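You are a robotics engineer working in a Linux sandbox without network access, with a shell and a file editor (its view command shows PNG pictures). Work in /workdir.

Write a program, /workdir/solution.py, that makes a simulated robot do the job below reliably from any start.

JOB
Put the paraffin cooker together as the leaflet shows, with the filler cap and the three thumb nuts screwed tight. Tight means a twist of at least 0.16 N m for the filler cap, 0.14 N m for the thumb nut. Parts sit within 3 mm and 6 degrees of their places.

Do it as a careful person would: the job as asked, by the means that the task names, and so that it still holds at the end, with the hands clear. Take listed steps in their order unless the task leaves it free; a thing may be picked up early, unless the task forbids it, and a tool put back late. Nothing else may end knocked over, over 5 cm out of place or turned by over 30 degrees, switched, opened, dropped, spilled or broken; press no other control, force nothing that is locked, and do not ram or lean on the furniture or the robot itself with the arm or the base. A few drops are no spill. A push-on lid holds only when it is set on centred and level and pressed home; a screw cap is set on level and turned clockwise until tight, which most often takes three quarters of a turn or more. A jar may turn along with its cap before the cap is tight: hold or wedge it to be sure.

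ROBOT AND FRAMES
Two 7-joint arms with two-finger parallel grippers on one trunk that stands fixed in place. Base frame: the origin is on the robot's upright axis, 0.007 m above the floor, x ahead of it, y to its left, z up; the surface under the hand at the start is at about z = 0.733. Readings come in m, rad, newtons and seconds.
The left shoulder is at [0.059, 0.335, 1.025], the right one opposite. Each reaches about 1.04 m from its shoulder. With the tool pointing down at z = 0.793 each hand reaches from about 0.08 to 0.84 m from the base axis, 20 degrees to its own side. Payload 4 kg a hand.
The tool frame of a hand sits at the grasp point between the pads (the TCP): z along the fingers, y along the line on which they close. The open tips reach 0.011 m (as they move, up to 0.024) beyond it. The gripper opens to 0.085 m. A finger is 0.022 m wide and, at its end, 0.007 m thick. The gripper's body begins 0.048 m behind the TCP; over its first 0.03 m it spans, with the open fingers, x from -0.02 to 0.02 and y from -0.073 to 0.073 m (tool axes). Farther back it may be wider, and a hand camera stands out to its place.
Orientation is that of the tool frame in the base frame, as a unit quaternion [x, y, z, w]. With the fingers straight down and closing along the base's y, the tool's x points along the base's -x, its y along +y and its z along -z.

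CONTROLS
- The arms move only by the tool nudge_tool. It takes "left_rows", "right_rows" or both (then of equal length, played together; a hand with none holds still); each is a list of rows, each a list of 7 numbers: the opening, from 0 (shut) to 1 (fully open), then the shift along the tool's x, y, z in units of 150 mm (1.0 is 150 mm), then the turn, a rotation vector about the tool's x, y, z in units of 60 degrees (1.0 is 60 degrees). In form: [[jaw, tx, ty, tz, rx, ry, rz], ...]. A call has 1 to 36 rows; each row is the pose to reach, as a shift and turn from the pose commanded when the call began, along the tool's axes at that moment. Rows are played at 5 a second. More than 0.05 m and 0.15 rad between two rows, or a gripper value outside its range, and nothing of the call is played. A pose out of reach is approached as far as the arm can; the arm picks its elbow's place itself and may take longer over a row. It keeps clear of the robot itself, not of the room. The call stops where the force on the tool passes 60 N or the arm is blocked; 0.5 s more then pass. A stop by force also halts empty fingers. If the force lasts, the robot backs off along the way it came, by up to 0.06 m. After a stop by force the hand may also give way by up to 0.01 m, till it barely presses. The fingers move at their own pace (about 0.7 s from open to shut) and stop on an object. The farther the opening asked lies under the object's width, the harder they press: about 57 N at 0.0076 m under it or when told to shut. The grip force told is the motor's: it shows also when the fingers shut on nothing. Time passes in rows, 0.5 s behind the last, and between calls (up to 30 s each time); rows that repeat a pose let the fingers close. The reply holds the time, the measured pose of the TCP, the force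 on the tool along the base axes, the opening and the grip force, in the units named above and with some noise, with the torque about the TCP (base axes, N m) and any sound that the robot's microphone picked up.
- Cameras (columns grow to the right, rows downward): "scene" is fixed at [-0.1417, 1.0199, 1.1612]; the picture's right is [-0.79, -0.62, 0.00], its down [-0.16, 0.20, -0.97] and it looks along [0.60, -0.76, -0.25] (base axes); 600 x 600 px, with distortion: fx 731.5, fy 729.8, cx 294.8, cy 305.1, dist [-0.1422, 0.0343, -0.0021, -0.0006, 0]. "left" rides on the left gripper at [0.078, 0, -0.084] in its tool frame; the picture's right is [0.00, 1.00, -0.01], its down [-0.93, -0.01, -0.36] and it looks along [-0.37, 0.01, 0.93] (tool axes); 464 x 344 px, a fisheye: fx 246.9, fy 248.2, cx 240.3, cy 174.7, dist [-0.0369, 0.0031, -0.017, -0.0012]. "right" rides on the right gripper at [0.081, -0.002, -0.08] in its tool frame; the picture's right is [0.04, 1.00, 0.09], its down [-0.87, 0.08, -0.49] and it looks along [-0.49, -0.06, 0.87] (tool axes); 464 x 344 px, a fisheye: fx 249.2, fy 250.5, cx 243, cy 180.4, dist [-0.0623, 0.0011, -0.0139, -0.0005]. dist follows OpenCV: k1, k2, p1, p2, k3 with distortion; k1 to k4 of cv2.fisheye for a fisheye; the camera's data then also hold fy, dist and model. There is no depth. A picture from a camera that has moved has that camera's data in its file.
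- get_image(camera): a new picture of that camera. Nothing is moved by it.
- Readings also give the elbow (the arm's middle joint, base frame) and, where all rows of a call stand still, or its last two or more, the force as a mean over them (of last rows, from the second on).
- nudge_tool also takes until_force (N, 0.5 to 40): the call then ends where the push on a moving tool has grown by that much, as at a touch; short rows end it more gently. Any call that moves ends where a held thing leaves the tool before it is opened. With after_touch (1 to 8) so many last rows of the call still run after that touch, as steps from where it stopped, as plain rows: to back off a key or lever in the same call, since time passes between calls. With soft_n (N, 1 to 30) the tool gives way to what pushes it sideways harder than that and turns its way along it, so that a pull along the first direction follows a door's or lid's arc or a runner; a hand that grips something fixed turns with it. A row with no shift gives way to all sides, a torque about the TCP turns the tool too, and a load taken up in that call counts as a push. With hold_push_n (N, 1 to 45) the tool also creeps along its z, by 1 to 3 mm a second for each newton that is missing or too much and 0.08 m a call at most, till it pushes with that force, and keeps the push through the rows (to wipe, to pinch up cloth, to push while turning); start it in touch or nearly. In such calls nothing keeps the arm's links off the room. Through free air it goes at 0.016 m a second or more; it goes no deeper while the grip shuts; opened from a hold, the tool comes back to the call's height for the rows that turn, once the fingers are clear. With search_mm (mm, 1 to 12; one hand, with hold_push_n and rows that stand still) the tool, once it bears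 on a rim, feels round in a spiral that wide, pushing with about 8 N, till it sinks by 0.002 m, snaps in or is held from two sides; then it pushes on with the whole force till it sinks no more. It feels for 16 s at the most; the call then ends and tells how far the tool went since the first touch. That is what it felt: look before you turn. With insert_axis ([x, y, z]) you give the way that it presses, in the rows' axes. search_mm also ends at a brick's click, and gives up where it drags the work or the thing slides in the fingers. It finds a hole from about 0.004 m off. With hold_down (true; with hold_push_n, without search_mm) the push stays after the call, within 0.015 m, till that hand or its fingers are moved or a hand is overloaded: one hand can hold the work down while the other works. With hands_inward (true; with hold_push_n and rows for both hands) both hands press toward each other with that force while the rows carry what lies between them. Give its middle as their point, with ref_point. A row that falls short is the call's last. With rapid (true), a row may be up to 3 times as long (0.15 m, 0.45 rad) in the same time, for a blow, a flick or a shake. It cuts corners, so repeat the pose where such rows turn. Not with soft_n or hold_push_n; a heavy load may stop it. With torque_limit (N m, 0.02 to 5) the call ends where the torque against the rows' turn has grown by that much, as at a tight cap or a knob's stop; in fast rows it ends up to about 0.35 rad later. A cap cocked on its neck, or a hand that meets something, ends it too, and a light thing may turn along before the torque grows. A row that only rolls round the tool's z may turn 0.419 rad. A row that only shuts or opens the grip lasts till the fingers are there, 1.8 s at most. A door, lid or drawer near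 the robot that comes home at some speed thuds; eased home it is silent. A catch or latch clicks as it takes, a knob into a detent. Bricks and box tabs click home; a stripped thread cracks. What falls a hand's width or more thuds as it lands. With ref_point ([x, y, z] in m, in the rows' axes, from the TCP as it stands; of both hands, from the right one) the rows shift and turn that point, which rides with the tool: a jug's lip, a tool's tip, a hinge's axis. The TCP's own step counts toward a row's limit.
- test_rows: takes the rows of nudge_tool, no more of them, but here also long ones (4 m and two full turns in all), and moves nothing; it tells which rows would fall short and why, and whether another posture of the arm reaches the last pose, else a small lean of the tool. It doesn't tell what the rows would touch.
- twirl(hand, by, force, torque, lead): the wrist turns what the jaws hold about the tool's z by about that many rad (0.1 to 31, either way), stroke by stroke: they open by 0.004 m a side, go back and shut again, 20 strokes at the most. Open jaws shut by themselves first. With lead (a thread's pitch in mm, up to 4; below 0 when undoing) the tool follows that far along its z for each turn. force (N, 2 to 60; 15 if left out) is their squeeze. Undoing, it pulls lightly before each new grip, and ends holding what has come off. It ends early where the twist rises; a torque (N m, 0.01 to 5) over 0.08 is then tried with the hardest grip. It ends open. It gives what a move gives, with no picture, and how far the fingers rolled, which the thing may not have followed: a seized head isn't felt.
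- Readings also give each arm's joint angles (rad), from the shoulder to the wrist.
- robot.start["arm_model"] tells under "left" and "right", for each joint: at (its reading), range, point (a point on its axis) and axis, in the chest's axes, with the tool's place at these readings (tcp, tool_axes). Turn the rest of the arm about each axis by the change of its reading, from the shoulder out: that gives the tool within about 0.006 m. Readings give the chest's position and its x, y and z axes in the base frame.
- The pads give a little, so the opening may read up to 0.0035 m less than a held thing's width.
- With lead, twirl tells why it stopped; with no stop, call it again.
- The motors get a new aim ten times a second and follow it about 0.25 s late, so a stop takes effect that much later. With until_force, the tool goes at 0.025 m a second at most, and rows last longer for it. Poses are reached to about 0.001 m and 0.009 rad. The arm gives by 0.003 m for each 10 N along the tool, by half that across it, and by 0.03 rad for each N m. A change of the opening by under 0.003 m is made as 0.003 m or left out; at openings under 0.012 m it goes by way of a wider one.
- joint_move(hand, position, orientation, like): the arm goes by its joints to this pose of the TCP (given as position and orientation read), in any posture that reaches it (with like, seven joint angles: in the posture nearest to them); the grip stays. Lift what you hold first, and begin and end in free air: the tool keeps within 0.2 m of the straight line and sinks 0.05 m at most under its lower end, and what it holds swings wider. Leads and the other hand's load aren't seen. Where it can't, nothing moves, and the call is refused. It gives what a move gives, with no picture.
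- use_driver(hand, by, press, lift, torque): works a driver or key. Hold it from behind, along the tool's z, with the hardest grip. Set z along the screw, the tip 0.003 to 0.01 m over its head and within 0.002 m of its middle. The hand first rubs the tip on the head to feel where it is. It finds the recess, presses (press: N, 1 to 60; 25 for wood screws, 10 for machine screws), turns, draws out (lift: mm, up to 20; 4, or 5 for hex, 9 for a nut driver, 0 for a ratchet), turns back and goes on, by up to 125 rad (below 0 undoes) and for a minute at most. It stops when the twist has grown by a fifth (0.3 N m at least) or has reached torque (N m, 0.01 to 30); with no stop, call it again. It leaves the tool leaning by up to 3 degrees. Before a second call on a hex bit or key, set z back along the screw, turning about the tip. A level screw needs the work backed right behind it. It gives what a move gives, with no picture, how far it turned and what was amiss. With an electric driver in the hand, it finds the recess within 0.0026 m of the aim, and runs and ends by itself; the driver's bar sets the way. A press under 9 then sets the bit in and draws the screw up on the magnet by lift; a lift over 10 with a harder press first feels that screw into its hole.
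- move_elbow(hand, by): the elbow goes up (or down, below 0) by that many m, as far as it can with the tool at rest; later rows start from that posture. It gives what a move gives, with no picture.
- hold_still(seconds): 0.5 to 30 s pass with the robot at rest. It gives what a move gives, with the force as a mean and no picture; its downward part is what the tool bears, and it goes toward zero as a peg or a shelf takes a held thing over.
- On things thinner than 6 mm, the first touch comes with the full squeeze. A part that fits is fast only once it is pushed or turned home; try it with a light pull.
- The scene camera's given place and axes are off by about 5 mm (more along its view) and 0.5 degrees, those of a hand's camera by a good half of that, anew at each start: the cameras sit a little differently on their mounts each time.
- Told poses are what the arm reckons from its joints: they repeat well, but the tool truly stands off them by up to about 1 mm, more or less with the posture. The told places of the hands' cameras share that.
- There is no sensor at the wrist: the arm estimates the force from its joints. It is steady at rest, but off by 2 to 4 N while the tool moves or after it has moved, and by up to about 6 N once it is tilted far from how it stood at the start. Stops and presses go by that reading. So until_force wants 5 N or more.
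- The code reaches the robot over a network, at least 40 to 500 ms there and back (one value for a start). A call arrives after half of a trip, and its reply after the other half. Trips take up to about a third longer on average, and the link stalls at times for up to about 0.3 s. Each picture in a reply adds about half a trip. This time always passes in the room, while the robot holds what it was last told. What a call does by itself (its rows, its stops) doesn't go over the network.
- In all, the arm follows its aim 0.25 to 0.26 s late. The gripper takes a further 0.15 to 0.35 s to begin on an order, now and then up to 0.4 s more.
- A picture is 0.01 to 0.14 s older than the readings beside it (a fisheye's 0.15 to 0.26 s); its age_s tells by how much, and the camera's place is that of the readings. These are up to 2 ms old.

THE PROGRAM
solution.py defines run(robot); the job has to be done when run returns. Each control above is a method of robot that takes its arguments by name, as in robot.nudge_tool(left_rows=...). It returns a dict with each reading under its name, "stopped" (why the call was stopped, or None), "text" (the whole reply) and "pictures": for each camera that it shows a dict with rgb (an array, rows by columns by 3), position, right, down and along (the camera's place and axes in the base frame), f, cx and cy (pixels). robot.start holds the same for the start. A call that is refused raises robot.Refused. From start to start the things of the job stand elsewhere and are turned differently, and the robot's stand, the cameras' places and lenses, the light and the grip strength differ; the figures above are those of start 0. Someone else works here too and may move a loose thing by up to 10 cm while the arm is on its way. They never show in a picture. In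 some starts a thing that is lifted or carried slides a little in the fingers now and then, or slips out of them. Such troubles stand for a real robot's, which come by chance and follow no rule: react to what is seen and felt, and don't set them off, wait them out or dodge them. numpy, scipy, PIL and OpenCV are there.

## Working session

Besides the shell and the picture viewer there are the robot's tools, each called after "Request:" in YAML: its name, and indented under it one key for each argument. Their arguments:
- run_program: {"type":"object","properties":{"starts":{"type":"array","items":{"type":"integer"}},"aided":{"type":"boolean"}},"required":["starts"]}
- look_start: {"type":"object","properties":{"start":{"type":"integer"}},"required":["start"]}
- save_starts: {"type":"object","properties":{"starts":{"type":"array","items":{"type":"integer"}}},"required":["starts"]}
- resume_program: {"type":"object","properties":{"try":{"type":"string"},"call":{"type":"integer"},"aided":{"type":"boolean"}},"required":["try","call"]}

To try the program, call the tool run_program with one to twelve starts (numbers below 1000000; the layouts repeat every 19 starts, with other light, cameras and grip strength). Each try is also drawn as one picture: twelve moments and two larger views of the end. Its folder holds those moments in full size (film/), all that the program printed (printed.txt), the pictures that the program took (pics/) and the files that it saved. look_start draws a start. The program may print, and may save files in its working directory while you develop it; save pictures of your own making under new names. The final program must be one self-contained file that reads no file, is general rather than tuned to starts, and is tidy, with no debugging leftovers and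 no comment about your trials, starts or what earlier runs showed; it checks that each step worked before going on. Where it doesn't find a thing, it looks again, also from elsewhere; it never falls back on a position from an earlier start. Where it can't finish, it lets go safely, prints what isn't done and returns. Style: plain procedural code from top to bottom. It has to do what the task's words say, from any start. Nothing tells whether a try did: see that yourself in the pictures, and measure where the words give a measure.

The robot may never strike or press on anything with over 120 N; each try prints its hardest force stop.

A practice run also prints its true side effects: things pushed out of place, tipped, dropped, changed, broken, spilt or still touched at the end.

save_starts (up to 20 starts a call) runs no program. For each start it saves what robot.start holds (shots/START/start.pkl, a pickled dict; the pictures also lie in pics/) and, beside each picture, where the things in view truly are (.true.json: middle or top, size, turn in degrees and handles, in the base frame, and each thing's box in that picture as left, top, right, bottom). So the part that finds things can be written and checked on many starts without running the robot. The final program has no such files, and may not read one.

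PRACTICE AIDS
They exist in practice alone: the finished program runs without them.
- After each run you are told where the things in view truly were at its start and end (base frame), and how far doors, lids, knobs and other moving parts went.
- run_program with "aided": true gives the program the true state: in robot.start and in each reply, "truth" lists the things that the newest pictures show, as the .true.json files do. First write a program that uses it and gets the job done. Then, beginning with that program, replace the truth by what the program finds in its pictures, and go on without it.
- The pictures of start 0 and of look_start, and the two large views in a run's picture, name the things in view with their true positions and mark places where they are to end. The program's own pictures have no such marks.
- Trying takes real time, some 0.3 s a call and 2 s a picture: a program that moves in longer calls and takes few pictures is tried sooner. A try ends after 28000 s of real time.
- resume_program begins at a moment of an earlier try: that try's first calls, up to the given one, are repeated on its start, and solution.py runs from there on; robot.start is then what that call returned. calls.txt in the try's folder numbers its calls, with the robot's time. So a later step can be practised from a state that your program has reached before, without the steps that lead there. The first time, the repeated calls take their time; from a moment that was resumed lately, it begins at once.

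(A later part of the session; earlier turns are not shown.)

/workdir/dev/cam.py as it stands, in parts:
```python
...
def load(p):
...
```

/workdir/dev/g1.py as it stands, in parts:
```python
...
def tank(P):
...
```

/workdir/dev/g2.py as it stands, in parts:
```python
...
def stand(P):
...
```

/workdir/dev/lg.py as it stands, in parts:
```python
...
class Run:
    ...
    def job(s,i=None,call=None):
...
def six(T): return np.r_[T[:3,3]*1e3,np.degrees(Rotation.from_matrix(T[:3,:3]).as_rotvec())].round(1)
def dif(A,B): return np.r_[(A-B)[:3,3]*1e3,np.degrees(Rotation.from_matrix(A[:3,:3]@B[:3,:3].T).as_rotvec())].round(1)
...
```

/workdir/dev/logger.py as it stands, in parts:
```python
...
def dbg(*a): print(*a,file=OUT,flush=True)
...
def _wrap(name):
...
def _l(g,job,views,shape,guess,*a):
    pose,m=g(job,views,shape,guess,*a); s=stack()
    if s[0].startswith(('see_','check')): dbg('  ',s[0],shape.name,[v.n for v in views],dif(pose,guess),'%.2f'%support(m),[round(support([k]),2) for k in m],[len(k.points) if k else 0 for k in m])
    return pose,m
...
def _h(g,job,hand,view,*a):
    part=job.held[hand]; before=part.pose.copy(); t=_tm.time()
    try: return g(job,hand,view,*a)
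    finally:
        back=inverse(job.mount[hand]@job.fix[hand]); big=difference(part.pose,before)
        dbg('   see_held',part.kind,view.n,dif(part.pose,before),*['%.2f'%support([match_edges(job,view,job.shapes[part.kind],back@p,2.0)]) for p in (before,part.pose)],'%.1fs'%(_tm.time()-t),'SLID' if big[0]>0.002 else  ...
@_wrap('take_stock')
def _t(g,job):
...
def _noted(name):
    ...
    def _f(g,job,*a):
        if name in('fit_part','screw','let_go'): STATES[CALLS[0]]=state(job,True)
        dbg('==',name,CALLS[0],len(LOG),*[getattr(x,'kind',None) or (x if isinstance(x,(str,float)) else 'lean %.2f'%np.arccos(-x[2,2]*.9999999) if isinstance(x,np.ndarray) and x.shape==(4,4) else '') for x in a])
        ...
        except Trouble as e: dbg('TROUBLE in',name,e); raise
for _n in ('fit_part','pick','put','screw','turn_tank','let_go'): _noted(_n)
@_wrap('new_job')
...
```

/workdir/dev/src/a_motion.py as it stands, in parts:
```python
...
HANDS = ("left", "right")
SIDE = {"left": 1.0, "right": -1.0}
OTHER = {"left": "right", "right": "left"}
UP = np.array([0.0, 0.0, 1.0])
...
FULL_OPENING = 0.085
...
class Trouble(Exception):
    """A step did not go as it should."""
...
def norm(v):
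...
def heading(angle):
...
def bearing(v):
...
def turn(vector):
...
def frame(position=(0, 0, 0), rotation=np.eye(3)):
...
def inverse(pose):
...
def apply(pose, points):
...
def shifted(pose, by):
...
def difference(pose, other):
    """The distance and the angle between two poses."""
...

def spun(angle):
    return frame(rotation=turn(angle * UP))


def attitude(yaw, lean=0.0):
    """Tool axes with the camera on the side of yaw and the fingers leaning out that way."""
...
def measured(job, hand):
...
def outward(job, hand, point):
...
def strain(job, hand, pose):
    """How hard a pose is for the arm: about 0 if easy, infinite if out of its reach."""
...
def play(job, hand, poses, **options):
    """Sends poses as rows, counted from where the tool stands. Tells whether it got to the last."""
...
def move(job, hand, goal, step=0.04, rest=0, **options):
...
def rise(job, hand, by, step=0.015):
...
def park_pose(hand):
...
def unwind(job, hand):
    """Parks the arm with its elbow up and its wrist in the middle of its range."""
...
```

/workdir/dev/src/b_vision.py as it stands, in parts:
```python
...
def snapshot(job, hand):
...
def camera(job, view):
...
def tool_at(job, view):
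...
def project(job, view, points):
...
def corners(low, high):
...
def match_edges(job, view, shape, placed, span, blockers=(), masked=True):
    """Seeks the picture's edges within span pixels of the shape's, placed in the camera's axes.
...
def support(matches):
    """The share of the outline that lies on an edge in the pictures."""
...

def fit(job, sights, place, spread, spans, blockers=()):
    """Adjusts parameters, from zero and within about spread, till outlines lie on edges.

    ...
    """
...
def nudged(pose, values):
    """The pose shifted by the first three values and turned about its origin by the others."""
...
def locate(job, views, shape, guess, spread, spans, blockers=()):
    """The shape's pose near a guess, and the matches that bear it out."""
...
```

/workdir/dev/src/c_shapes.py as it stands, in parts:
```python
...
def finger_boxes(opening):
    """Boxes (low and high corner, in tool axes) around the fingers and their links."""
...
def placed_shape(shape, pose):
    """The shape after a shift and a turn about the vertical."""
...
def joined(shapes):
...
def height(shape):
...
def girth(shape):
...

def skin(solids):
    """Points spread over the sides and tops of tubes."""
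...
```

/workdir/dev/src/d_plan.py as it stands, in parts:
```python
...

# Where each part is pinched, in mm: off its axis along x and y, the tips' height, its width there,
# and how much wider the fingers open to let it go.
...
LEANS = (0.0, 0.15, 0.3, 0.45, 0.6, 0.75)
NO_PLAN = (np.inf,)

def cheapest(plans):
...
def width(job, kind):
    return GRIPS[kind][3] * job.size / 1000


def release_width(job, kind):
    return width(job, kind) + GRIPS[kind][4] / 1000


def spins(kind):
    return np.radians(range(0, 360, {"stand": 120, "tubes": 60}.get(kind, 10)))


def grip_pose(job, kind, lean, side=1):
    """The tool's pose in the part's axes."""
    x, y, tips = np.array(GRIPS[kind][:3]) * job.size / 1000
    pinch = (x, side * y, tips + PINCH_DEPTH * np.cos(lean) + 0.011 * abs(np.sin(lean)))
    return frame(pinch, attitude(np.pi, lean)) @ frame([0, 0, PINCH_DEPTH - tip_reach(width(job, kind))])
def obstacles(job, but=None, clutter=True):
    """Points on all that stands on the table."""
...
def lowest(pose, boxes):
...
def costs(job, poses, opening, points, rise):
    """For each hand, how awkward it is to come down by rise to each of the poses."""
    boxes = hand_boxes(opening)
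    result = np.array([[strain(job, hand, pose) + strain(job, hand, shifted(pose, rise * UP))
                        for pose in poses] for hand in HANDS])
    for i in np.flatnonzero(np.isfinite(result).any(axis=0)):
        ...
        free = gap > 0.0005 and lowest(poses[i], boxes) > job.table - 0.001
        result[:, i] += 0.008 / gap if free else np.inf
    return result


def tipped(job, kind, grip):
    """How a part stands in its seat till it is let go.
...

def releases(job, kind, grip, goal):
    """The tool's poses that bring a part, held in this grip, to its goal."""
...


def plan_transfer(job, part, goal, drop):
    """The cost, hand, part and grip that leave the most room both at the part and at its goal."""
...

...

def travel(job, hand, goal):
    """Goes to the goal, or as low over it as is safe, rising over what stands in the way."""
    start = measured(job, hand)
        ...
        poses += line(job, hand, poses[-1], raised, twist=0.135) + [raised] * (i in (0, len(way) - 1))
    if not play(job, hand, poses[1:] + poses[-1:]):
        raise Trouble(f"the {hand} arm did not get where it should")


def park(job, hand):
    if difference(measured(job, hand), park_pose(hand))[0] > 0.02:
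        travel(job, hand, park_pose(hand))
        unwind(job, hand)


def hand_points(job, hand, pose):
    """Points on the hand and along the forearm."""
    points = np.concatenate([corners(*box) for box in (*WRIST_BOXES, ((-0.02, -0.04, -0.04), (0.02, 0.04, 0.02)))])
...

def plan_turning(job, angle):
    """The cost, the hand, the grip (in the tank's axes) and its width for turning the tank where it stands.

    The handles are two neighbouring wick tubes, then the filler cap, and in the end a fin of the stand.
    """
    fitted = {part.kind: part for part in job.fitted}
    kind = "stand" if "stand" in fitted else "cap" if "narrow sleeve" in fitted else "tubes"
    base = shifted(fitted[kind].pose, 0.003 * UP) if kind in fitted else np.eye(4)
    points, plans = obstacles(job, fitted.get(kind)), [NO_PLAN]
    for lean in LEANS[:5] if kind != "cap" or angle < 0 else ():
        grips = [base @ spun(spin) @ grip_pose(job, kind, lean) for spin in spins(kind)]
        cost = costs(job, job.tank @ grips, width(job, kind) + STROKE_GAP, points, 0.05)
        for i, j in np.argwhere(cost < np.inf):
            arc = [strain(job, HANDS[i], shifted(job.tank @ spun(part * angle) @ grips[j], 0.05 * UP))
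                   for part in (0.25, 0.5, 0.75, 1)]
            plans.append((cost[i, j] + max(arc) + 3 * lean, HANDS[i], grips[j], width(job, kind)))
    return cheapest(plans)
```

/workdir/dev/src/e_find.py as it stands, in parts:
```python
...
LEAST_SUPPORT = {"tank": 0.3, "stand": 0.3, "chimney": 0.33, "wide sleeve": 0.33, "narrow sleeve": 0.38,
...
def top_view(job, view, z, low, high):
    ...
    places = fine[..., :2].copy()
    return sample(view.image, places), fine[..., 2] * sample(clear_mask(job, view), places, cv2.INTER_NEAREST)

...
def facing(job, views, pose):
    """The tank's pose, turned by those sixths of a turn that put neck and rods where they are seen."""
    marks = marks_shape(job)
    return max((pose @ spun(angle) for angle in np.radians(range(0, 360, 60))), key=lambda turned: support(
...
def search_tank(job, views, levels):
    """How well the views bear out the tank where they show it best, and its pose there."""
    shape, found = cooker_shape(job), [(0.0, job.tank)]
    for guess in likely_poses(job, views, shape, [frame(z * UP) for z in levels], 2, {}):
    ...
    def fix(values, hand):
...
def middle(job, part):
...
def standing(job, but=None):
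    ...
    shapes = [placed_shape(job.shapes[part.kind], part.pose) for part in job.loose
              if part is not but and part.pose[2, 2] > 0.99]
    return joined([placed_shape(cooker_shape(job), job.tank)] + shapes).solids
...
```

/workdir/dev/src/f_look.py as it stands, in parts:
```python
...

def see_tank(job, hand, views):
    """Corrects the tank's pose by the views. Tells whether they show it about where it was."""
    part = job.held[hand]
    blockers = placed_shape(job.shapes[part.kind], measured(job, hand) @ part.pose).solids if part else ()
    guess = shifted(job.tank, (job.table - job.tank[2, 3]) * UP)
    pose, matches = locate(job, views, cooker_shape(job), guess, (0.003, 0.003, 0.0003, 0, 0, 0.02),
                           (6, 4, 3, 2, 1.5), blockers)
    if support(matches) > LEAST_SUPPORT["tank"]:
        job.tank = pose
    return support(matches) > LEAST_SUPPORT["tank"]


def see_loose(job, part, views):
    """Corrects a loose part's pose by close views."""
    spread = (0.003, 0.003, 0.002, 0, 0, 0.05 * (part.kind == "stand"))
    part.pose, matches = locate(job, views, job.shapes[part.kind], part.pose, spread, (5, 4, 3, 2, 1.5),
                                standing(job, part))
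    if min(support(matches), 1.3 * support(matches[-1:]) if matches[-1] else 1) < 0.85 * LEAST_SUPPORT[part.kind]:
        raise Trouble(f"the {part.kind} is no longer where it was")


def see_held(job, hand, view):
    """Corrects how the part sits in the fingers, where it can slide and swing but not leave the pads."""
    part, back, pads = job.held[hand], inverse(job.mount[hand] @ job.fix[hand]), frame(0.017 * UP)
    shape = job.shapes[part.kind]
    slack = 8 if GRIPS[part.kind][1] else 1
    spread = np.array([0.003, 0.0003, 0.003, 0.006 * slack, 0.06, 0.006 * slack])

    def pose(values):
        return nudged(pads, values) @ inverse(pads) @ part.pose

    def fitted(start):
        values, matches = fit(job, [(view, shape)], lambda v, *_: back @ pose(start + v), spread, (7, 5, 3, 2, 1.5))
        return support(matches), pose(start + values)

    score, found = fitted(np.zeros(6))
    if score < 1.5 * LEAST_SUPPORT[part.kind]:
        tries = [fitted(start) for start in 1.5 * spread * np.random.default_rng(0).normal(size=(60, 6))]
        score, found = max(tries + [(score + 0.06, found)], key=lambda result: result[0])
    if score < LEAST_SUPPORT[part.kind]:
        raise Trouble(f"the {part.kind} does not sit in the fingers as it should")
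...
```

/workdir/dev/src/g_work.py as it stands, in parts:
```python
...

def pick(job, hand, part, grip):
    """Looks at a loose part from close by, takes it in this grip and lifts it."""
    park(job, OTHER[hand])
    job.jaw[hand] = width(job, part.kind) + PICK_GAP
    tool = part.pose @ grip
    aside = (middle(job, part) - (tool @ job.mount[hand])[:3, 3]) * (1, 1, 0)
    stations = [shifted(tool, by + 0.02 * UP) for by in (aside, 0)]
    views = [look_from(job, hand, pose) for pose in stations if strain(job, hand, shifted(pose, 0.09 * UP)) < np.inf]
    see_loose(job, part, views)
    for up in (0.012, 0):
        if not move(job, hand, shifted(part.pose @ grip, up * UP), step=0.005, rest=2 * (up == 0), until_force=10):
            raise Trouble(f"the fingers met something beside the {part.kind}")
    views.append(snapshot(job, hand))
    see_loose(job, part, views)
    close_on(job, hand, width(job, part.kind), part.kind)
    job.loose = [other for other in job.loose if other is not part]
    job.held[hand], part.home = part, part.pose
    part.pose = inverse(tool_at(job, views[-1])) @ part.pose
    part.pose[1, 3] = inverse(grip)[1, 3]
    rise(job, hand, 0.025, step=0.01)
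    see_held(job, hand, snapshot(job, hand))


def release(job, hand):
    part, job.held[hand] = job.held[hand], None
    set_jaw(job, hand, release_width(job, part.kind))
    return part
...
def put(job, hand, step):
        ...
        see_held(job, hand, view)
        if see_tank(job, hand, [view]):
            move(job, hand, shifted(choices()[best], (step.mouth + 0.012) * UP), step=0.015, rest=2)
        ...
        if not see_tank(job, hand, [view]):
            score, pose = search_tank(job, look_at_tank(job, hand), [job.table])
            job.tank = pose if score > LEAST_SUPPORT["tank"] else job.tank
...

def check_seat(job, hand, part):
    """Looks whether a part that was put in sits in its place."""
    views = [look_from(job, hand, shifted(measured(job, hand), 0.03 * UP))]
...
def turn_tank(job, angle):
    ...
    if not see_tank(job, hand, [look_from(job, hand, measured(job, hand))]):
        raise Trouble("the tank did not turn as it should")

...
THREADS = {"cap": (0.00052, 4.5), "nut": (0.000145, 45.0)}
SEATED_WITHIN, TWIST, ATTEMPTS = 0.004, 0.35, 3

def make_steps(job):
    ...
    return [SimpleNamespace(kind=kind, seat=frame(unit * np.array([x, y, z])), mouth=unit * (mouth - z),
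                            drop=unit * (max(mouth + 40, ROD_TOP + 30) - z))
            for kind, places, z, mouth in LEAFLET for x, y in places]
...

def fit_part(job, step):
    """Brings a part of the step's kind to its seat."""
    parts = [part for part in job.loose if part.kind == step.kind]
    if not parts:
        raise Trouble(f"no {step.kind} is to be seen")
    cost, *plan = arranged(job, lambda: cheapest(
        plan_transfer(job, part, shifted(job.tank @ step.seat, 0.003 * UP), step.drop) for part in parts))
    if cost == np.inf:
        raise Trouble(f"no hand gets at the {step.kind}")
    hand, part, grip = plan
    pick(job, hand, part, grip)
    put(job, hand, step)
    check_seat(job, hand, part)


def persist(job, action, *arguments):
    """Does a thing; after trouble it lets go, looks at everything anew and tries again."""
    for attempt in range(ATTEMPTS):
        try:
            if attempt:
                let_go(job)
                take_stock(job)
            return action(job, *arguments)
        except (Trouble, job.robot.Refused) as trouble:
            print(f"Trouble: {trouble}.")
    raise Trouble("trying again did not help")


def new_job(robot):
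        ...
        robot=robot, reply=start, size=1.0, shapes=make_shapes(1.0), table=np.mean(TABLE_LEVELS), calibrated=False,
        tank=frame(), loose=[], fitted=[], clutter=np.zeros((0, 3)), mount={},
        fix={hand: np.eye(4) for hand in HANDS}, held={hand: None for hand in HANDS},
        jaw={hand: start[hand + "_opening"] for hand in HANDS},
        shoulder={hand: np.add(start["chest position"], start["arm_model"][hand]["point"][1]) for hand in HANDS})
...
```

```bash
cd /workdir/dev; cp -r src src_015; cat > ed.py <<'EOF'
import re
def sub(f,old,new,n=1):
    p='/workdir/dev/src/'+f; s=open(p).read(); assert s.count(old)==n,(f,old,s.count(old)); open(p,'w').write(s.replace(old,new))
def fn(f,name,new):
    p='/workdir/dev/src/'+f; s=open(p).read()
    m=re.search(r'^def '+name+r'\(.*?(?=^\S|\Z)',s,re.S|re.M) if 0 else None
    a=re.search(r'^def '+name+r'\(',s,re.M).start(); b=re.compile(r'\n\n\n\S').search(s,a); b=b.start() if b else len(s.rstrip('\n'))
    new=new.strip('\n')
    open(p,'w').write(s[:a]+new+s[b:] if new else s[:a]+s[b:].lstrip('\n'))
EOF
cat > e1.py <<'EOF'
from ed import *
sub('a_motion.py','''def spun(angle):''','''def upright(pose):
    return pose[2, 2] > 0.9


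def spun(angle):''')
fn('c_shapes.py','marks_shape','''
def marks_shape(job, beyond):
    """Only those things on the cooker that stand farther off its axis: they tell how it is turned."""
    shape = cooker_shape(job)
    shape.rings, shape.walls = (rows[np.hypot(rows[:, 0], rows[:, 1]) > beyond] for rows in (shape.rings, shape.walls))
    return shape
''')
fn('c_shapes.py','cooker_shape','''
def cooker_shape(job, but=None):
    """The tank with all that has been put on it."""
    return joined([job.shapes["tank"]] + [placed_shape(job.shapes[part.kind], part.pose)
                                          for part in job.fitted if part is not but])
''')
sub('c_shapes.py','''def skin(solids):''','''def on_its_side(shape, way=1):
    """The shape's pose when it lies with its middle over the origin."""
    return frame(girth(shape) * UP, turn([0, way * np.pi / 2, 0])) @ frame(-height(shape) / 2 * UP)


def on_its_head(shape):
    return frame(height(shape) * UP, turn([0, np.pi, 0]))


def skin(solids):''')
sub('e_find.py','marks = marks_shape(job)','marks = marks_shape(job, 0.06)')
s=open('src/d_plan.py').read(); a=s.index('# Where each part is pinched'); b=s.index('NO_PLAN = ')
open('src/d_plan.py','w').write(s[:a]+'''# Where each part is pinched, in mm: off its axis along x and y, the tips' height when it stands and when it lies,
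# its width there, and how much wider the fingers open to let it go.
GRIPS = {"cap": (0, 0, 3.0, 3.0, 28.0, 7), "wick": (0, 0, 20.0, 13.0, 12.2, 7),
         "narrow sleeve": (0, 0, 58.0, 48.0, 53.0, 7), "wide sleeve": (0, 47.3, 65.0, 62.0, 3.0, 4.5),
         "chimney": (0, 59.5, 69.0, 67.0, 3.0, 22), "spreader": (0, 0, 14.5, 14.5, 13.8, 7),
         "spacer": (0, 0, 68.0, 40.0, 14.2, 7), "stand": (54.0, 0, 11.0, 11.0, 5.3, 7),
         "nut": (0, 0, 3.5, 2.0, 22.6, 7), "ring": (0, 54.0, 62.0, 62.0, 5.8, 7)}
PINCH_DEPTH, PICK_GAP, STROKE_GAP = 0.007, 0.014, 0.01
LEANS = (0.0, 0.15, 0.3, 0.45, 0.6, 0.75)
LYING_LEANS = (-0.45, -0.6, -0.75, 0.9, 1.05, 1.2, 1.35, 1.5)
OVERTURNING_LEANS = (-2.05, -2.2, -2.35, 2.55, 2.7)
'''+s[b:])
sub('d_plan.py','GRIPS[kind][4] / 1000','GRIPS[kind][5] / 1000')
sub('d_plan.py','GRIPS[kind][3] * job.size','GRIPS[kind][4] * job.size')
fn('d_plan.py','spins','''
def spins(kind):
    return np.radians(range(0, 360, 120 if kind == "stand" else 10))


def sides(kind):
    return (1, -1) if GRIPS[kind][1] else (1,)
''')
sub('d_plan.py','''        result[:, i] += 0.008 / gap if free else np.inf
    return result''','''        result[:, i] += 0.008 / gap if free else np.inf
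    return result + job.setbacks * job.chance.random(result.shape)''')
sub('d_plan.py','''to each of the poses."""''','''to each of the poses.

    After setbacks chance has a say, so that a new attempt does not repeat the last.
    """''')
fn('d_plan.py','releases','''
def releases(job, kind, grip, goal, laid=False):
    """The tool's poses that bring a part, held in this grip, to its goal: upright, or laid on its side."""
    stance = tipped(job, kind, grip)
    if laid:
        stance = on_its_side(job.shapes[kind]) @ spun(-bearing(grip[:3, 2]))
    return [goal @ spun(spin) @ stance @ grip for spin in spins(kind)]


def grips_on(job, part, lean, side):
    """The grips, in the part's axes, that have this lean and suit the way it stands or lies."""
    grips = [spun(spin) @ grip_pose(job, part.kind, lean, side) for spin in spins(part.kind)]
    if upright(part.pose):
        return grips
    floor = apply(part.pose, job.shapes[part.kind].skin)[:, 2].min() + 0.001
    pad = finger_boxes(width(job, part.kind))[1:2]
    lying = part.pose @ frame(np.diff(GRIPS[part.kind][2:4]) * job.size / 1000 * UP)
    return [inverse(part.pose) @ shifted(pose, max(floor - lowest(pose, pad), 0) * UP)
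            for pose in lying @ grips if abs(pose[2, 1]) < 0.09 and pose[2, 2] < -0.3]
''')
fn('d_plan.py','plan_transfer','''
def plan_transfer(job, part, goal, drop, laid=False):
    """The cost, hand, part and grip that leave the most room both at the part and at its goal."""
    points, kind, best = obstacles(job, part), part.kind, NO_PLAN
    for lean in OVERTURNING_LEANS if laid else LEANS if upright(part.pose) else LYING_LEANS:
        for side in sides(kind):
            grips, slant = grips_on(job, part, lean, side), 3 * lean * upright(part.pose)
            if not grips or slant > best[0]:
                continue
            take = costs(job, part.pose @ grips, width(job, kind) + PICK_GAP, points, 0.11)
            give = costs(job, releases(job, kind, grips[0], shifted(goal, 0.003 * UP), laid),
                         release_width(job, kind), points, drop)
            for i, hand in enumerate(HANDS):
                total = take[i].min() + give[i].min() + slant + max(-SIDE[hand] * part.pose[1, 3], 0)
                if total < best[0]:
                    best = total, hand, part, grips[take[i].argmin()]
    return best
''')
sub('d_plan.py','''def travel(job, hand, goal):
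    """Goes to the goal, or as low over it as is safe, rising over what stands in the way."""''','''def route(job, hand, goal):
    """Poses that lead to the goal, or as low over it as is safe, rising over what stands in the way."""''')
sub('d_plan.py','''    if not play(job, hand, poses[1:] + poses[-1:]):
        raise''','''    return poses[1:] + poses[-1:]


def travel(job, hand, goal):
    if not play(job, hand, route(job, hand, goal)):
        raise''')
fn('d_plan.py','park','''
def park(job, hand):
    if difference(measured(job, hand), park_pose(hand))[0] > 0.02:
        play(job, hand, route(job, hand, park_pose(hand)))
        if measured(job, hand)[2, 3] < job.table + 0.25:
            raise Trouble(f"the {hand} arm did not get clear of the table")
        unwind(job, hand)
''')
fn('d_plan.py','plan_turning','''
def plan_turning(job, angle):
    """The cost, the hand, the grip (in the tank's axes) and its width for turning the tank where it stands.

    The handles are the ring round the wicks, the tight filler cap (clockwise only) and a fin of the stand.
    """
    fitted, plans = {part.kind: part for part in job.fitted}, []
    handles = {"ring": "wide sleeve" not in fitted, "cap": "wick" in fitted and angle < 0, "stand": "stand" in fitted}
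    for kind in filter(handles.get, handles):
        base = shifted(fitted[kind].pose, 0.003 * UP) if kind in fitted else np.eye(4)
        points = obstacles(job, fitted.get(kind))
        for lean in LEANS[:4]:
            grips = [base @ spun(spin) @ grip_pose(job, kind, lean, side) for spin in spins(kind) for side in sides(kind)]
            cost = costs(job, job.tank @ grips, width(job, kind) + STROKE_GAP, points, 0.05)
            for i, j in np.argwhere(cost < np.inf):
                arc = [strain(job, HANDS[i], shifted(job.tank @ spun(share * angle) @ grips[j], 0.05 * UP))
                       for share in (0.25, 0.5, 0.75, 1)]
                plans.append((cost[i, j] + max(arc) + 3 * lean, HANDS[i], grips[j], width(job, kind)))
    return cheapest(plans)
''')
sub('e_find.py','part.pose[2, 2] > 0.99]','upright(part.pose)]')
sub('f_look.py','''def see_tank(job, hand, views):''','''def see_tank(job, hand, views):''')
fn('f_look.py','see_tank','''
def see_tank(job, hand, views):
    """Corrects the tank's pose by the views. Tells whether they show it about where it was."""
    part, spread = job.held[hand], (0.003, 0.003, 0.0003, 0, 0, 0.02)
    blockers = placed_shape(job.shapes[part.kind], measured(job, hand) @ part.pose).solids if part else ()
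    shape, marks = cooker_shape(job), marks_shape(job, 0.02)
    pose = shifted(job.tank, (job.table - job.tank[2, 3]) * UP)
    pose = locate(job, views, shape, pose, spread, (6, 4, 3), blockers)[0]
    pose = max((pose @ spun(angle) for angle in np.radians(range(-12, 13))),
               key=lambda turned: borne_out(job, views, marks, turned, blockers))
    pose, matches = locate(job, views, shape, pose, spread, (3, 2, 1.5), blockers)
    if support(matches) > LEAST_SUPPORT["tank"]:
        job.tank = pose
    return support(matches) > LEAST_SUPPORT["tank"]


def seek_tank(job, hand):
    score, pose = search_tank(job, look_at_tank(job, hand), [job.table])
    if score < LEAST_SUPPORT["tank"]:
        raise Trouble("the tank is no longer where it was")
    job.tank = pose


def overhead(job, hand, point, above):
    """A pose with the camera this far above the point, and as nearly straight over it as the arm can."""
    yaw = outward(job, hand, point)
    options = [(20 * back / above + abs(lean - 0.4),
                frame(point + above * UP - back * heading(yaw), attitude(yaw, lean)) @ BEHIND_CAMERA)
               for back in np.linspace(0, above, 11) for lean in LEANS]
    return min(options, key=lambda option: option[0] + strain(job, hand, shifted(option[1], 0.04 * UP)))[1]


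def check_around(job, hand, point):
    """Looks whether the large things round a point still stand where they did."""
    view = look_from(job, hand, overhead(job, hand, point, 0.32))
    things = [(cooker_shape(job), job.tank, ())]
    things += [(job.shapes[part.kind], part.pose, standing(job, part)) for part in job.loose]
    for shape, pose, blockers in things:
        if girth(shape) > 0.02 and norm((pose[:3, 3] - point)[:2]) < 0.2 + girth(shape):
            found, matches = locate(job, [view], shape, pose, (0.002, 0.002, 0.001, 0, 0, 0.02), (3, 2), blockers)
            if matches[0] and matches[0].share > 0.5 and support(matches) < 0.55 * LEAST_SUPPORT[shape.name]:
                raise Trouble(f"the {shape.name} is no longer where it was")
''')
sub('b_vision.py','''def fit(job, sights''','''def borne_out(job, views, shape, pose, blockers=()):
    return support([match_edges(job, view, shape, inverse(camera(job, view)) @ pose, 2.0, blockers) for view in views])


def fit(job, sights''')
fn('f_look.py','see_held','''
def slid(part, values):
    """The held part's pose in the tool's axes after a shift and a turn about the middle of the pads."""
    pads = frame(0.017 * UP)
    return nudged(pads, values) @ inverse(pads) @ part.pose


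def leeway(kind):
    """How far a held part may slide and swing; it does not leave the pads."""
    slack = 8 if GRIPS[kind][1] else 1
    return np.array([0.003, 0.0003, 0.003, 0.006 * slack, 0.06, 0.006 * slack])


def see_held(job, hand, view):
    """Tells whether the part sits in the fingers as it is thought to. A large one is followed where it swings."""
    part, back = job.held[hand], inverse(job.mount[hand] @ job.fix[hand])
    shape, least, spread = job.shapes[part.kind], LEAST_SUPPORT[part.kind], leeway(part.kind)
    if girth(shape) < 0.04:
        return abs(max(np.arange(-0.01, 0.0101, 0.0005), key=lambda x: support(
            [match_edges(job, view, shape, back @ shifted(part.pose, (x, 0, 0)), 2.0)]))) < 0.0022

    def fitted(start):
        values, matches = fit(job, [(view, shape)], lambda v, *_: back @ slid(part, start + v), spread, (7, 5, 3, 2, 1.5))
        return support(matches), slid(part, start + values)

    score, found = fitted(np.zeros(6))
    if score < 1.5 * least:
        tries = [fitted(start) for start in 1.5 * spread * job.chance.normal(size=(60, 6))]
        score, found = max(tries + [(score + 0.06, found)], key=lambda result: result[0])
    if score > least:
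        part.pose = found
    return score > least


def inspect(job, hand):
    """Shows the held part to the other hand's camera, from two sides, to find how it sits in the fingers."""
    part, other = job.held[hand], OTHER[hand]
    shape, spot, yaw = job.shapes[part.kind], np.array([0.42, 0, 1.14]), SIDE[hand] * np.pi / 2
    reach = np.hypot(*apply(part.pose, shape.skin)[:, :2].T).max()
    views = []
    for roll in (0.1, 2.95):
        travel(job, hand, frame(spot, attitude(-SIDE[hand] * roll)))
        if not views:
            job.jaw[other] = FULL_OPENING
            travel(job, other, frame(spot - (reach + 0.05) * heading(yaw) - 0.085 * UP, attitude(yaw, 1.8)))
        views.append(snapshot(job, other))
        views[-1].holder = measured(job, hand)
        mask_fingers(job, views[-1], clear_mask(job, views[-1]), views[-1].holder, job.reply[hand + "_opening"])
    park(job, other)

    def fitted(start):
        def place(values, view, _):
            error = nudged(frame(spot), values[6:]) @ frame(-spot)
            return inverse(camera(job, view)) @ error @ view.holder @ slid(part, start + values[:6])
        values, matches = fit(job, [(view, shape) for view in views], place,
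                              [*leeway(part.kind), 0.001, 0.001, 0.0001, 0.005, 0.005, 0.005], (7, 5, 3, 2, 1.5))
        return support(matches), slid(part, start + values[:6])

    starts = [np.zeros(6), *(2 * leeway(part.kind) * job.chance.normal(size=(60, 6)))]
    score, found = max(map(fitted, starts), key=lambda result: result[0])
    if score < 0.35:
        raise Trouble(f"the {part.kind} does not sit in the fingers as it should")
    part.pose = found
''')
fn('b_vision.py','clear_mask','''
def mask_fingers(job, view, mask, tool, opening):
    for low, high in finger_boxes(opening):
        box = corners(low, high)
        box = (box[:, None] + box[None]).reshape(-1, 3) / 2
        hull = cv2.convexHull(np.int32(project(job, view, apply(tool, box)).round()))
        cv2.fillConvexPoly(mask, hull, 0)
        cv2.polylines(mask, [hull], True, 0, 5)


def clear_mask(job, view):
    """The pixels that show the room, not the fingers or the rim of the lens."""
    if view.clear is None:
        view.clear = mask = np.zeros(view.image.shape[:2], np.uint8)
        cv2.circle(mask, np.int32(view.centre).tolist(), int(0.93 * view.focal[0]), 1, -1)
        mask[:3], mask[-3:], mask[:, :3], mask[:, -3:] = 0, 0, 0, 0
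        mask_fingers(job, view, mask, tool_at(job, view), view.opening)
    return view.clear
''')
sub('f_look.py','''0.05 * (part.kind == "stand"))''','''0.05 * (part.kind == "stand" or abs(part.pose[2, 2]) < 0.9))''')
fn('g_work.py','pick','''
def pick(job, hand, part, grip):
    """Looks at a loose part from close by, takes it in this grip and lifts it."""
    park(job, OTHER[hand])
    job.jaw[hand] = width(job, part.kind) + PICK_GAP
    check_around(job, hand, middle(job, part))
    stations = overhead(job, hand, middle(job, part), 0.15), shifted(part.pose @ grip, 0.02 * UP)
    views = [look_from(job, hand, pose) for pose in stations]
    see_loose(job, part, views)
    for up in (0.012, 0):
        if not move(job, hand, shifted(part.pose @ grip, up * UP), step=0.005, rest=2 * (up == 0), until_force=10):
            break
    if difference(measured(job, hand), part.pose @ grip)[0] > 0.0025:
        raise Trouble(f"the fingers met something beside the {part.kind}")
    views.append(snapshot(job, hand))
    see_loose(job, part, views)
    close_on(job, hand, width(job, part.kind), part.kind)
    job.loose = [other for other in job.loose if other is not part]
    job.held[hand], part.home, part.taken = part, part.pose, measured(job, hand)
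    held = inverse(tool_at(job, views[-1])) @ part.pose
    square_to_pads = turn(np.cross(held[:3, 2], held[:3, 2] * (1, 0, 1)))
    part.pose = frame((held[0, 3], inverse(grip)[1, 3], held[2, 3]), square_to_pads @ held[:3, :3])
    rise(job, hand, 0.025, step=0.01)
    if not see_held(job, hand, snapshot(job, hand)) or abs(part.home[2, 2]) < 0.9:
        inspect(job, hand)
''')
fn('g_work.py','put','''
def best_release(job, hand, goal, drop, laid=False):
    """Which of the tool's poses for letting the held part go at its goal is the least awkward."""
    part = job.held[hand]
    poses = releases(job, part.kind, inverse(part.pose), shifted(goal, 0.004 * UP), laid)
    cost = costs(job, poses, release_width(job, part.kind), obstacles(job), drop - 0.01)[HANDS.index(hand)]
    if cost.min() == np.inf:
        raise Trouble(f"the hand has no room to put the {part.kind} down")
    return cost.argmin()


def put(job, hand, step):
    """Carries the held part over its seat, lines it up by sight and lowers it in."""
    part, inspected = job.held[hand], False

    def goal(up):
        return shifted(releases(job, part.kind, inverse(part.pose), job.tank @ step.seat)[best], up * UP)

    for offset in ((0, 0, 0),) * 3 + ((1, 0, 0), (-1, 0, 0), (0, 1, 0), (0, -1, 0)):
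        best = best_release(job, hand, job.tank @ step.seat, step.drop)
        view = look_from(job, hand, goal(step.mouth + 0.02))
        steady = see_held(job, hand, view)
        if not see_tank(job, hand, [view]):
            seek_tank(job, hand)
            continue
        move(job, hand, goal(step.mouth + 0.012), step=0.015, rest=2)
        view = snapshot(job, hand)
        see_tank(job, hand, [view])
        if see_held(job, hand, view) or steady or inspected:
            aside = frame(0.0012 * np.array(offset))
            for up in (0.008, 0.005, 0.003):
                move(job, hand, aside @ goal(step.mouth + up))
            if any(lower(job, hand, aside @ goal(0)) < step.slack for _ in range(2)):
                release(job, hand)
                return
            move(job, hand, aside @ goal(step.mouth + 0.012), step=0.015, rest=2)
        if not any(offset):
            inspect(job, hand)
            inspected = True
    raise Trouble(f"the {part.kind} does not go into its place")
''')
fn('g_work.py','check_seat','''
def look_at_seat(job, hand, step):
    """The pose, in the tank's axes, of a part that sits in or on the step's seat; None if it is empty."""
    shape, spot = job.shapes[step.kind], apply(job.tank @ step.seat, height(job.shapes[step.kind]) * UP)
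    job.jaw[hand] = max(job.jaw[hand], release_width(job, step.kind))
    travel(job, hand, measured(job, hand))
    job.jaw[hand] = 0.06
    views = [look_from(job, hand, pose) for pose in round_about(job, hand, spot + 0.045 * UP, (-0.9, 0.9))]
    if not see_tank(job, hand, views):
        seek_tank(job, hand)
    spread = (0.0005, 0.0005, 0.001, 0.02, 0.02, 0) if step.kind == "wick" else (0.002, 0.002, 0.003, 0.03, 0.03, 0.01)
    pose, matches = locate(job, views, shape, job.tank @ step.seat, spread, (6, 4, 3, 2, 1.5)[3 * (step.kind == "wick"):],
                           placed_shape(cooker_shape(job), job.tank).solids)
    return inverse(job.tank) @ pose if support(matches) > 0.9 * LEAST_SUPPORT[step.kind] else None
''')
fn('f_look.py','look_at_tank','''
def round_about(job, hand, point, rolls):
    """Poses with the fingers at a point, as nearly straight down as the arm can, and the wrist rolled by each angle."""
    yaw = outward(job, hand, point)
    over = min((frame(point - 0.1 * lean * heading(yaw), attitude(yaw, lean)) for lean in LEANS),
               key=lambda pose: strain(job, hand, shifted(pose, 0.04 * UP)) + 5 * pose[2, 2])
    return [over @ spun(roll) for roll in rolls]


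def look_at_tank(job, hand):
    """Three pictures from over the tank, with the wrist rolled between them."""
    park(job, OTHER[hand])
    point = job.tank[:3, 3] + 0.22 * UP - 0.035 * heading(outward(job, hand, job.tank[:3, 3]))
    views = []
    for pose, opening in zip(round_about(job, hand, point, (-1.5, 0, 1.5)), (FULL_OPENING, 0.05, 0.02)):
        if not job.held[hand]:
            job.jaw[hand] = opening
        views.append(look_from(job, hand, pose))
    return views
''')
EOF
python e1.py; grep -n "check_seat nut\|check_seat cap" ../runs/015_start{39,42,43,48,52,53}/dbg.txt | cut -c12-140; python - <<'EOF'
import pickle
for s in (39,42,43,48,52,53):
    L,ex=pickle.load(open(f'/workdir/runs/015_start{s}/log.pkl','rb'))
    last={}
    for c,n,tr in ex['truth'][-6:]:
        for t in tr:
            if t['name'] in('thumb nut','pot stand','filler cap','paraffin cooker tank'): last[(t['name'][:9],round(t['centre'][0],2),round(t['centre'][1],2))]=(t['tilt'],t['foot_top_z'])
    print(s,last)
EOF
```

```text
_start39/dbg.txt:57:   check_seat cap [48, 49] [-0.3 -0.7 -0.8 0.7 -1.9 0] 0.67 [0.69, 0.62] [98, 98]
_start39/dbg.txt:95:   check_seat cap [54, 55] [4.7 -2.0 -2.9 0.1 0.2 0] 0.62 [0.5, 0.69] [55, 55]
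_start39/dbg.txt:519:   check_seat nut [174, 175] [0.0 -0.1 0.1 0.3 1.2 0] 0.61 [0.6, 0.59] [97, 98]
_start39/dbg.txt:546:   check_seat nut [182, 183] [0.3 0.8 0.3 -0.2 0.7 0] 0.61 [0.67, 0.52] [102, 97]
_start39/dbg.txt:573:   check_seat nut [190, 191] [-0.1 0.3 0.5 -0.2 0.8 0] 0.66 [0.61, 0.67] [107, 86]
_start42/dbg.txt:57:   check_seat cap [48, 49] [0.9 -0.1 -0.4 0.6 -0.5 0] 0.63 [0.58, 0.65] [93, 94]
_start42/dbg.txt:108:   check_seat cap [57, 58] [4.1 2.5 -4.2 -0.7 -0.4 0] 0.66 [0.65, 0.61] [51, 49]
_start42/dbg.txt:592:   check_seat nut [187, 188] [-0.3 0.4 -2.3 -0.5 0.8 0] 0.70 [0.63, 0.72] [86, 81]
_start42/dbg.txt:620:   check_seat nut [195, 196] [-0.8 0.5 -1.5 -0.9 0.8 0] 0.60 [0.59, 0.57] [98, 62]
_start42/dbg.txt:671:   check_seat nut [243, 244] [-1.1 0 -3.1 -0.3 0.6 0] 0.72 [0.65, 0.77] [91, 71]
_start43/dbg.txt:57:   check_seat cap [48, 49] [0.5 0 1.1 -0.5 -0.4 0] 0.68 [0.62, 0.69] [78, 78]
_start43/dbg.txt:107:   check_seat cap [57, 58] [-3.3 3.5 -2.3 -0.5 -1.3 0] 0.74 [0.77, 0.64] [51, 48]
_start43/dbg.txt:529:   check_seat nut [177, 178] [-0.1 0.5 -1.4 0.1 1.1 0] 0.62 [0.63, 0.57] [96, 78]
_start43/dbg.txt:556:   check_seat nut [185, 186] [-0.1 0.5 -2.8 0 0.7 0] 0.64 [0.63, 0.63] [94, 75]
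_start43/dbg.txt:583:   check_seat nut [193, 194] [2.6 -1.3 0.8 1.4 1.3 0] 0.41 [0.41, 0.38] [93, 96]
_start48/dbg.txt:57:   check_seat cap [48, 49] [-0.1 0.8 -1.0 0.4 -2.3 0] 0.67 [0.6, 0.7] [87, 87]
_start48/dbg.txt:96:   check_seat cap [54, 55] [-0.1 0.6 -1.4 0.1 -0.3 0] 0.70 [0.72, 0.62] [52, 53]
_start48/dbg.txt:556:   check_seat nut [180, 181] [-0.6 0.3 -0.4 0.2 0.1 0] 0.71 [0.74, 0.64] [99, 95]
_start48/dbg.txt:584:   check_seat nut [188, 189] [-1.0 0 -1.0 0.1 1.2 0] 0.80 [0.79, 0.78] [94, 94]
_start48/dbg.txt:611:   check_seat nut [196, 197] [0.0 0.2 0 0.4 -0.1 0] 0.64 [0.68, 0.57] [98, 95]
_start52/dbg.txt:57:   check_seat cap [48, 49] [0.9 0.1 0.6 1.1 -0.8 0] 0.69 [0.68, 0.65] [92, 93]
_start52/dbg.txt:118:   check_seat cap [93, 94] [0.9 0.4 -1.7 1.1 -1.0 0] 0.73 [0.71, 0.69] [54, 53]
_start52/dbg.txt:590:   check_seat nut [221, 222] [2.0 -0.4 0.4 -0.1 1.1 0] 0.34 [0.32, 0.35] [90, 93]
_start52/dbg.txt:617:   check_seat nut [229, 230] [-0.9 0.2 -2.2 0.3 0.7 0] 0.70 [0.69, 0.67] [96, 85]
_start52/dbg.txt:644:   check_seat nut [237, 238] [-0.2 -0.2 -1.4 -0.2 0.8 0] 0.74 [0.73, 0.69] [98, 45]
_start53/dbg.txt:57:   check_seat cap [48, 49] [0.7 0 0.8 -0.1 -1.2 0] 0.57 [0.52, 0.58] [96, 94]
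_start53/dbg.txt:107:   check_seat cap [57, 58] [0.3 0.7 -1.0 -0.4 -0.3 0] 0.66 [0.67, 0.61] [74, 73]
_start53/dbg.txt:560:   check_seat nut [255, 256] [-0.4 -0.6 -1.5 -0.4 1.0 0] 0.65 [0.66, 0.6] [88, 87]
_start53/dbg.txt:588:   check_seat nut [263, 264] [-0.2 -0.3 -0.5 0.1 0.7 0] 0.75 [0.74, 0.73] [83, 88]
_start53/dbg.txt:615:   check_seat nut [271, 272] [0.1 -0.5 -0.8 -0.1 0.8 0] 0.66 [0.59, 0.69] [89, 60]
39 {('paraffin ', 0.55, -0.06): (0, [0.749, 0.922]), ('pot stand', 0.54, -0.07): (0, [0.9, 0.928]), ('filler ca', 0.58, 0.02): (0, [0.81, 0.826]), ('pot stand', 0.55, -0.07): (0, [0.9, 0.928]), ('paraffin ', 0.55, -0.07): (0, [0.749, 0.922]), ('filler ca', 0.58, 0.01): (0, [0.81, 0.826])}
42 {('paraffin ', 0.71, 0.07): (0, [0.731, 0.903]), ('pot stand', 0.71, 0.07): (0, [0.881, 0.909]), ('filler ca', 0.67, 0.14): (0, [0.792, 0.808]), ('thumb nut', 0.53, 0.19): (0, [0.768, 0.783]), ('thumb nut', 0.76, 0.15): (0, [0.894, 0.909])}
43 {('paraffin ', 0.67, 0.07): (0, [0.744, 0.91]), ('pot stand', 0.67, 0.07): (0, [0.889, 0.916]), ('filler ca', 0.61, 0.01): (0, [0.803, 0.818]), ('thumb nut', 0.69, -0.01): (0, [0.901, 0.915])}
48 {('paraffin ', 0.43, 0.07): (0, [0.734, 0.9]), ('pot stand', 0.43, 0.08): (0, [0.879, 0.906]), ('filler ca', 0.43, -0.01): (0, [0.793, 0.808]), ('paraffin ', 0.43, 0.08): (0, [0.734, 0.9])}
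52 {('paraffin ', 0.61, 0.14): (0, [0.746, 0.917]), ('pot stand', 0.61, 0.14): (0, [0.895, 0.923]), ('filler ca', 0.53, 0.11): (0, [0.806, 0.822]), ('pot stand', 0.6, 0.14): (0, [0.895, 0.923])}
53 {('paraffin ', 0.61, -0.03): (0, [0.742, 0.911]), ('pot stand', 0.61, -0.02): (0, [0.889, 0.917]), ('filler ca', 0.56, -0.09): (0, [0.802, 0.817]), ('thumb nut', 0.64, -0.11): (0, [0.903, 0.917])}
```

```bash
cd /workdir/dev; cat > e2.py <<'EOF'
from ed import *
sub('g_work.py','''        raise Trouble("the tank did not turn as it should")''','''        seek_tank(job, hand)''')
sub('g_work.py','''    check_seat(job, hand, part)
    print(part.kind, "turned", round(turned, 1), "stiff", stiff)''','''    job.fitted.pop()
    look_at_seat(job, hand, SimpleNamespace(kind=part.kind, seat=seat))
    job.fitted.append(part)
    print(part.kind, "turned", round(turned, 1), "stiff", stiff)''')
sub('g_work.py','SEATED_WITHIN, TWIST, ATTEMPTS = 0.004, 0.35, 3','TWIST, ATTEMPTS = 0.35, 4')
sub('g_work.py','''drop=unit * (max(mouth + 40, ROD_TOP + 30) - z))''','''drop=unit * (max(mouth + 40, ROD_TOP + 30) - z), slack=0.007 if kind == "wick" else 0.004)''')
fn('g_work.py','let_go','''
def set_down(job, hand, goal):
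    travel(job, hand, goal)
    lower(job, hand, goal)
    part = release(job, hand)
    part.pose = measured(job, hand) @ part.pose
    job.loose.append(part)


def let_go(job):
    """Puts back what the hands hold and draws them away."""
    for hand in HANDS:
        if job.jaw[hand] == 0 and not job.held[hand]:
            set_jaw(job, hand, job.reply[hand + "_opening"] + STROKE_GAP)
            if measured(job, hand)[2, 2] > -0.65:
                move(job, hand, drawn_back(measured(job, hand)), step=0.02)
    for hand in sorted(HANDS, key=lambda hand: (bool(job.held[hand]), -measured(job, hand)[2, 3])):
        part = job.held[hand]
        if part:
            set_down(job, hand, shifted(part.taken, (part.home - part.taken @ part.pose)[:3, 3]))
        park(job, hand)
''')
fn('g_work.py','fit_part','''
def fit_part(job, step):
    """Brings a part of the step's kind to its seat."""
    parts = [part for part in job.loose if part.kind == step.kind]
    if not parts:
        raise Trouble(f"no {step.kind} is to be seen")
    cost, *plan = arranged(job, lambda: cheapest(
        plan_transfer(job, part, job.tank @ step.seat, step.drop) for part in parts))
    if cost == np.inf:
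        raise Trouble(f"no hand gets at the {step.kind}")
    hand, part, grip = plan
    pick(job, hand, part, grip)
    put(job, hand, step)
    if look_at_seat(job, hand, step) is None:
        raise Trouble(f"the {step.kind} did not stay in its place")
    part.pose = step.seat
    job.fitted.append(part)
''')
fn('g_work.py','persist','''
def persist(job, action, *arguments):
    """Does a thing; after trouble it lets go, looks at everything anew and tries again."""
    for job.setbacks in range(ATTEMPTS):
        try:
            if job.setbacks:
                let_go(job)
                take_stock(job)
            return action(job, *arguments)
        except (Trouble, job.robot.Refused) as trouble:
            print(f"Trouble: {trouble}.")
    raise Trouble("trying again did not help")
''')
sub('g_work.py','''mount={},
''','''mount={},
        setbacks=0, chance=np.random.default_rng(0),
''')
EOF
python e2.py
python - <<'EOF'
s=open('/workdir/dev/logger.py').read()
s=s.replace("if s[0].startswith(('see_','check')):","if s[0].startswith(('see_','check','look_at_seat')) and tuple(a[1])!=(6,4,3):")
s=s.replace("""    try: return g(job,hand,view,*a)
    finally:
        back""","""    ok=None
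    try: ok=g(job,hand,view,*a); return ok
    finally:
        back""").replace("'SLID' if big[0]>0.002 else '')","'SLID' if big[0]>0.002 else '','' if ok else 'ALARM')")
s=s.replace("""@_wrap('take_stock')""","""@_wrap('inspect')
def _i(g,job,hand):
    part=job.held[hand]; before=part.pose.copy(); t=_tm.time(); dbg('== inspect',CALLS[0],len(LOG))
    g(job,hand); dbg('   INSPECTED',part.kind,len(LOG)-2,dif(part.pose,before),'%.0fs'%(_tm.time()-t))
@_wrap('take_stock')""")
s=s.replace("'turn_tank','let_go')","'turn_tank','let_go','seek_tank')")
open('/workdir/dev/logger.py','w').write(s)
EOF
cat > t_drop.py <<'EOF'
def drop_test(job):
    global LEANS
    for a in (1.6,-1.0):
        try:
            if plan_turning(job,a)[0]<np.inf: t=job.tank; turn_tank(job,a); dbg('TURNED',a,dif(job.tank,t))
        except Trouble as e: dbg('TROUBLE',e); let_go(job)
    rng=np.random.default_rng(int(job.tank[0,3]*1e6)); keep=LEANS
    todo=['nut','nut','cap','spreader','wick','wick','wick','spacer','spacer','narrow sleeve']
    done=[]
    for n,kind in enumerate(todo):
        try:
            flip=kind in('nut','cap','spreader')
            LEANS=(-0.6,-0.45) if flip else keep
            step=[s for s in make_steps(job) if s.kind==kind][0]
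            cost,*plan=cheapest(plan_transfer(job,p,p.pose,0.1) for p in job.loose if p.kind==kind)
            LEANS=keep
            if cost==np.inf: continue
            hand,part,grip=plan
            pick(job,hand,part,grip)
            inspect(job,hand)
            c=part.home[:3,3].copy(); c[2]=job.table
            cands=[np.array([x,y,job.table]) for x in np.arange(.45,.72,.02) for y in SIDE[hand]*np.arange(0,.45,.02)]
            pts=np.concatenate([obstacles(job)]+[d[None] for d in done])
            c=cands[gaps(np.array(cands),pts).argmax()]; done.append(c)
            lean=(1.4 if n!=1 else 1.0) if flip else 0.9 if kind=='narrow sleeve' else 0.3
            travel(job,hand,frame(c+(0.03 if flip or kind=='narrow sleeve' else 0.14 if kind=='wick' else 0.2)*UP,attitude(outward(job,hand,c),lean)))
            if flip: move(job,hand,shifted(measured(job,hand),-0.025*UP),step=0.005,until_force=8)
            job.held[hand]=None; set_jaw(job,hand,0.08); dbg('DROPPED',kind,six(measured(job,hand)))
        except (Trouble,job.robot.Refused) as e:
            LEANS=keep; dbg('TROUBLE',e); let_go(job)
    let_go(job); take_stock(job); let_go(job)
@_wrap('assemble')
def _a(g,job):
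    if int(job.robot.start['left_position'][0]*1e4+0.5)%2: dbg('MODE drop'); drop_test(job)
    else: g(job)
_wrap('run')(_guard)
EOF
cat > mk.sh <<'EOF'
cd /workdir/dev; cat src/*.py logger.py "$@" > ../solution.py; cd /tmp; python -c "
import ast,builtins,symtable
src=open('/workdir/solution.py').read(); g={}; exec(compile(src,'s','exec'),g)
def walk(t):
    for s in t.get_symbols():
        if s.is_global() and s.is_referenced() and s.get_name() not in g and not hasattr(builtins,s.get_name()): print('UNDEFINED',t.get_name(),s.get_name())
    for c in t.get_children(): walk(c)
walk(symtable.symtable(src,'s','exec'))"
EOF
sh mk.sh t_drop.py
cat > p2.py <<'EOF'
from lg import *
import time
for s in (44,51,42,48):
    R=Run(f'015_start{s}'); job=R.job(call=min(R.ex['states'])); job.setbacks=0; job.chance=np.random.default_rng(0)
    t=time.time(); print(s,[(a,round(plan_turning(job,np.radians(a))[0],1)) for a in (-120,-60,60,120)],round(time.time()-t,1))
    for h in HANDS:
        print(h,[round(strain(job,h,frame([.42,0,1.14],attitude(-SIDE[h]*r))),2) for r in (.1,2.95)],strain(job,OTHER[h],frame(np.array([.42,0,1.055])-.065*heading(SIDE[h]*np.pi/2),attitude(SIDE[h]*np.pi/2,1.8))))
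    for p in job.loose:
        h=HANDS[int(p.pose[1,3]<0)]; m=middle(job,p); o=[overhead(job,h,m,a) for a in(.32,.15)]
        b=[round(norm(((x@job.mount[h])[:3,3]-m)[:2]),2) for x in o]
        if max(b)>0.03: print('  ',p.kind,m,b,[round(strain(job,h,x),1) for x in o],[round(np.arccos(-x[2,2]),2) for x in o])
EOF
OMP_NUM_THREADS=1 python p2.py
```

```text
44 [(-120, np.float64(15.4)), (-60, np.float64(15.4)), (60, np.float64(15.3)), (120, np.float64(15.4))] 1.0
left [np.float64(0.06), np.float64(0.5)] 0.19611386232834616
right [np.float64(0.06), np.float64(0.5)] 0.1949932146637532
51 [(-120, inf), (-60, inf), (60, inf), (120, inf)] 0.8
left [np.float64(0.04), np.float64(0.49)] 0.1947765810375595
right [np.float64(0.06), np.float64(0.5)] 0.19950982254483435
42 [(-120, inf), (-60, inf), (60, inf), (120, inf)] 0.6
left [np.float64(0.06), np.float64(0.5)] 0.19534721435925845
right [np.float64(0.06), np.float64(0.5)] 0.19632119020780558
48 [(-120, inf), (-60, inf), (60, inf), (120, inf)] 1.3
left [np.float64(0.06), np.float64(0.5)] 0.19440568426240465
right [np.float64(0.05), np.float64(0.5)] 0.19678920801512884
```

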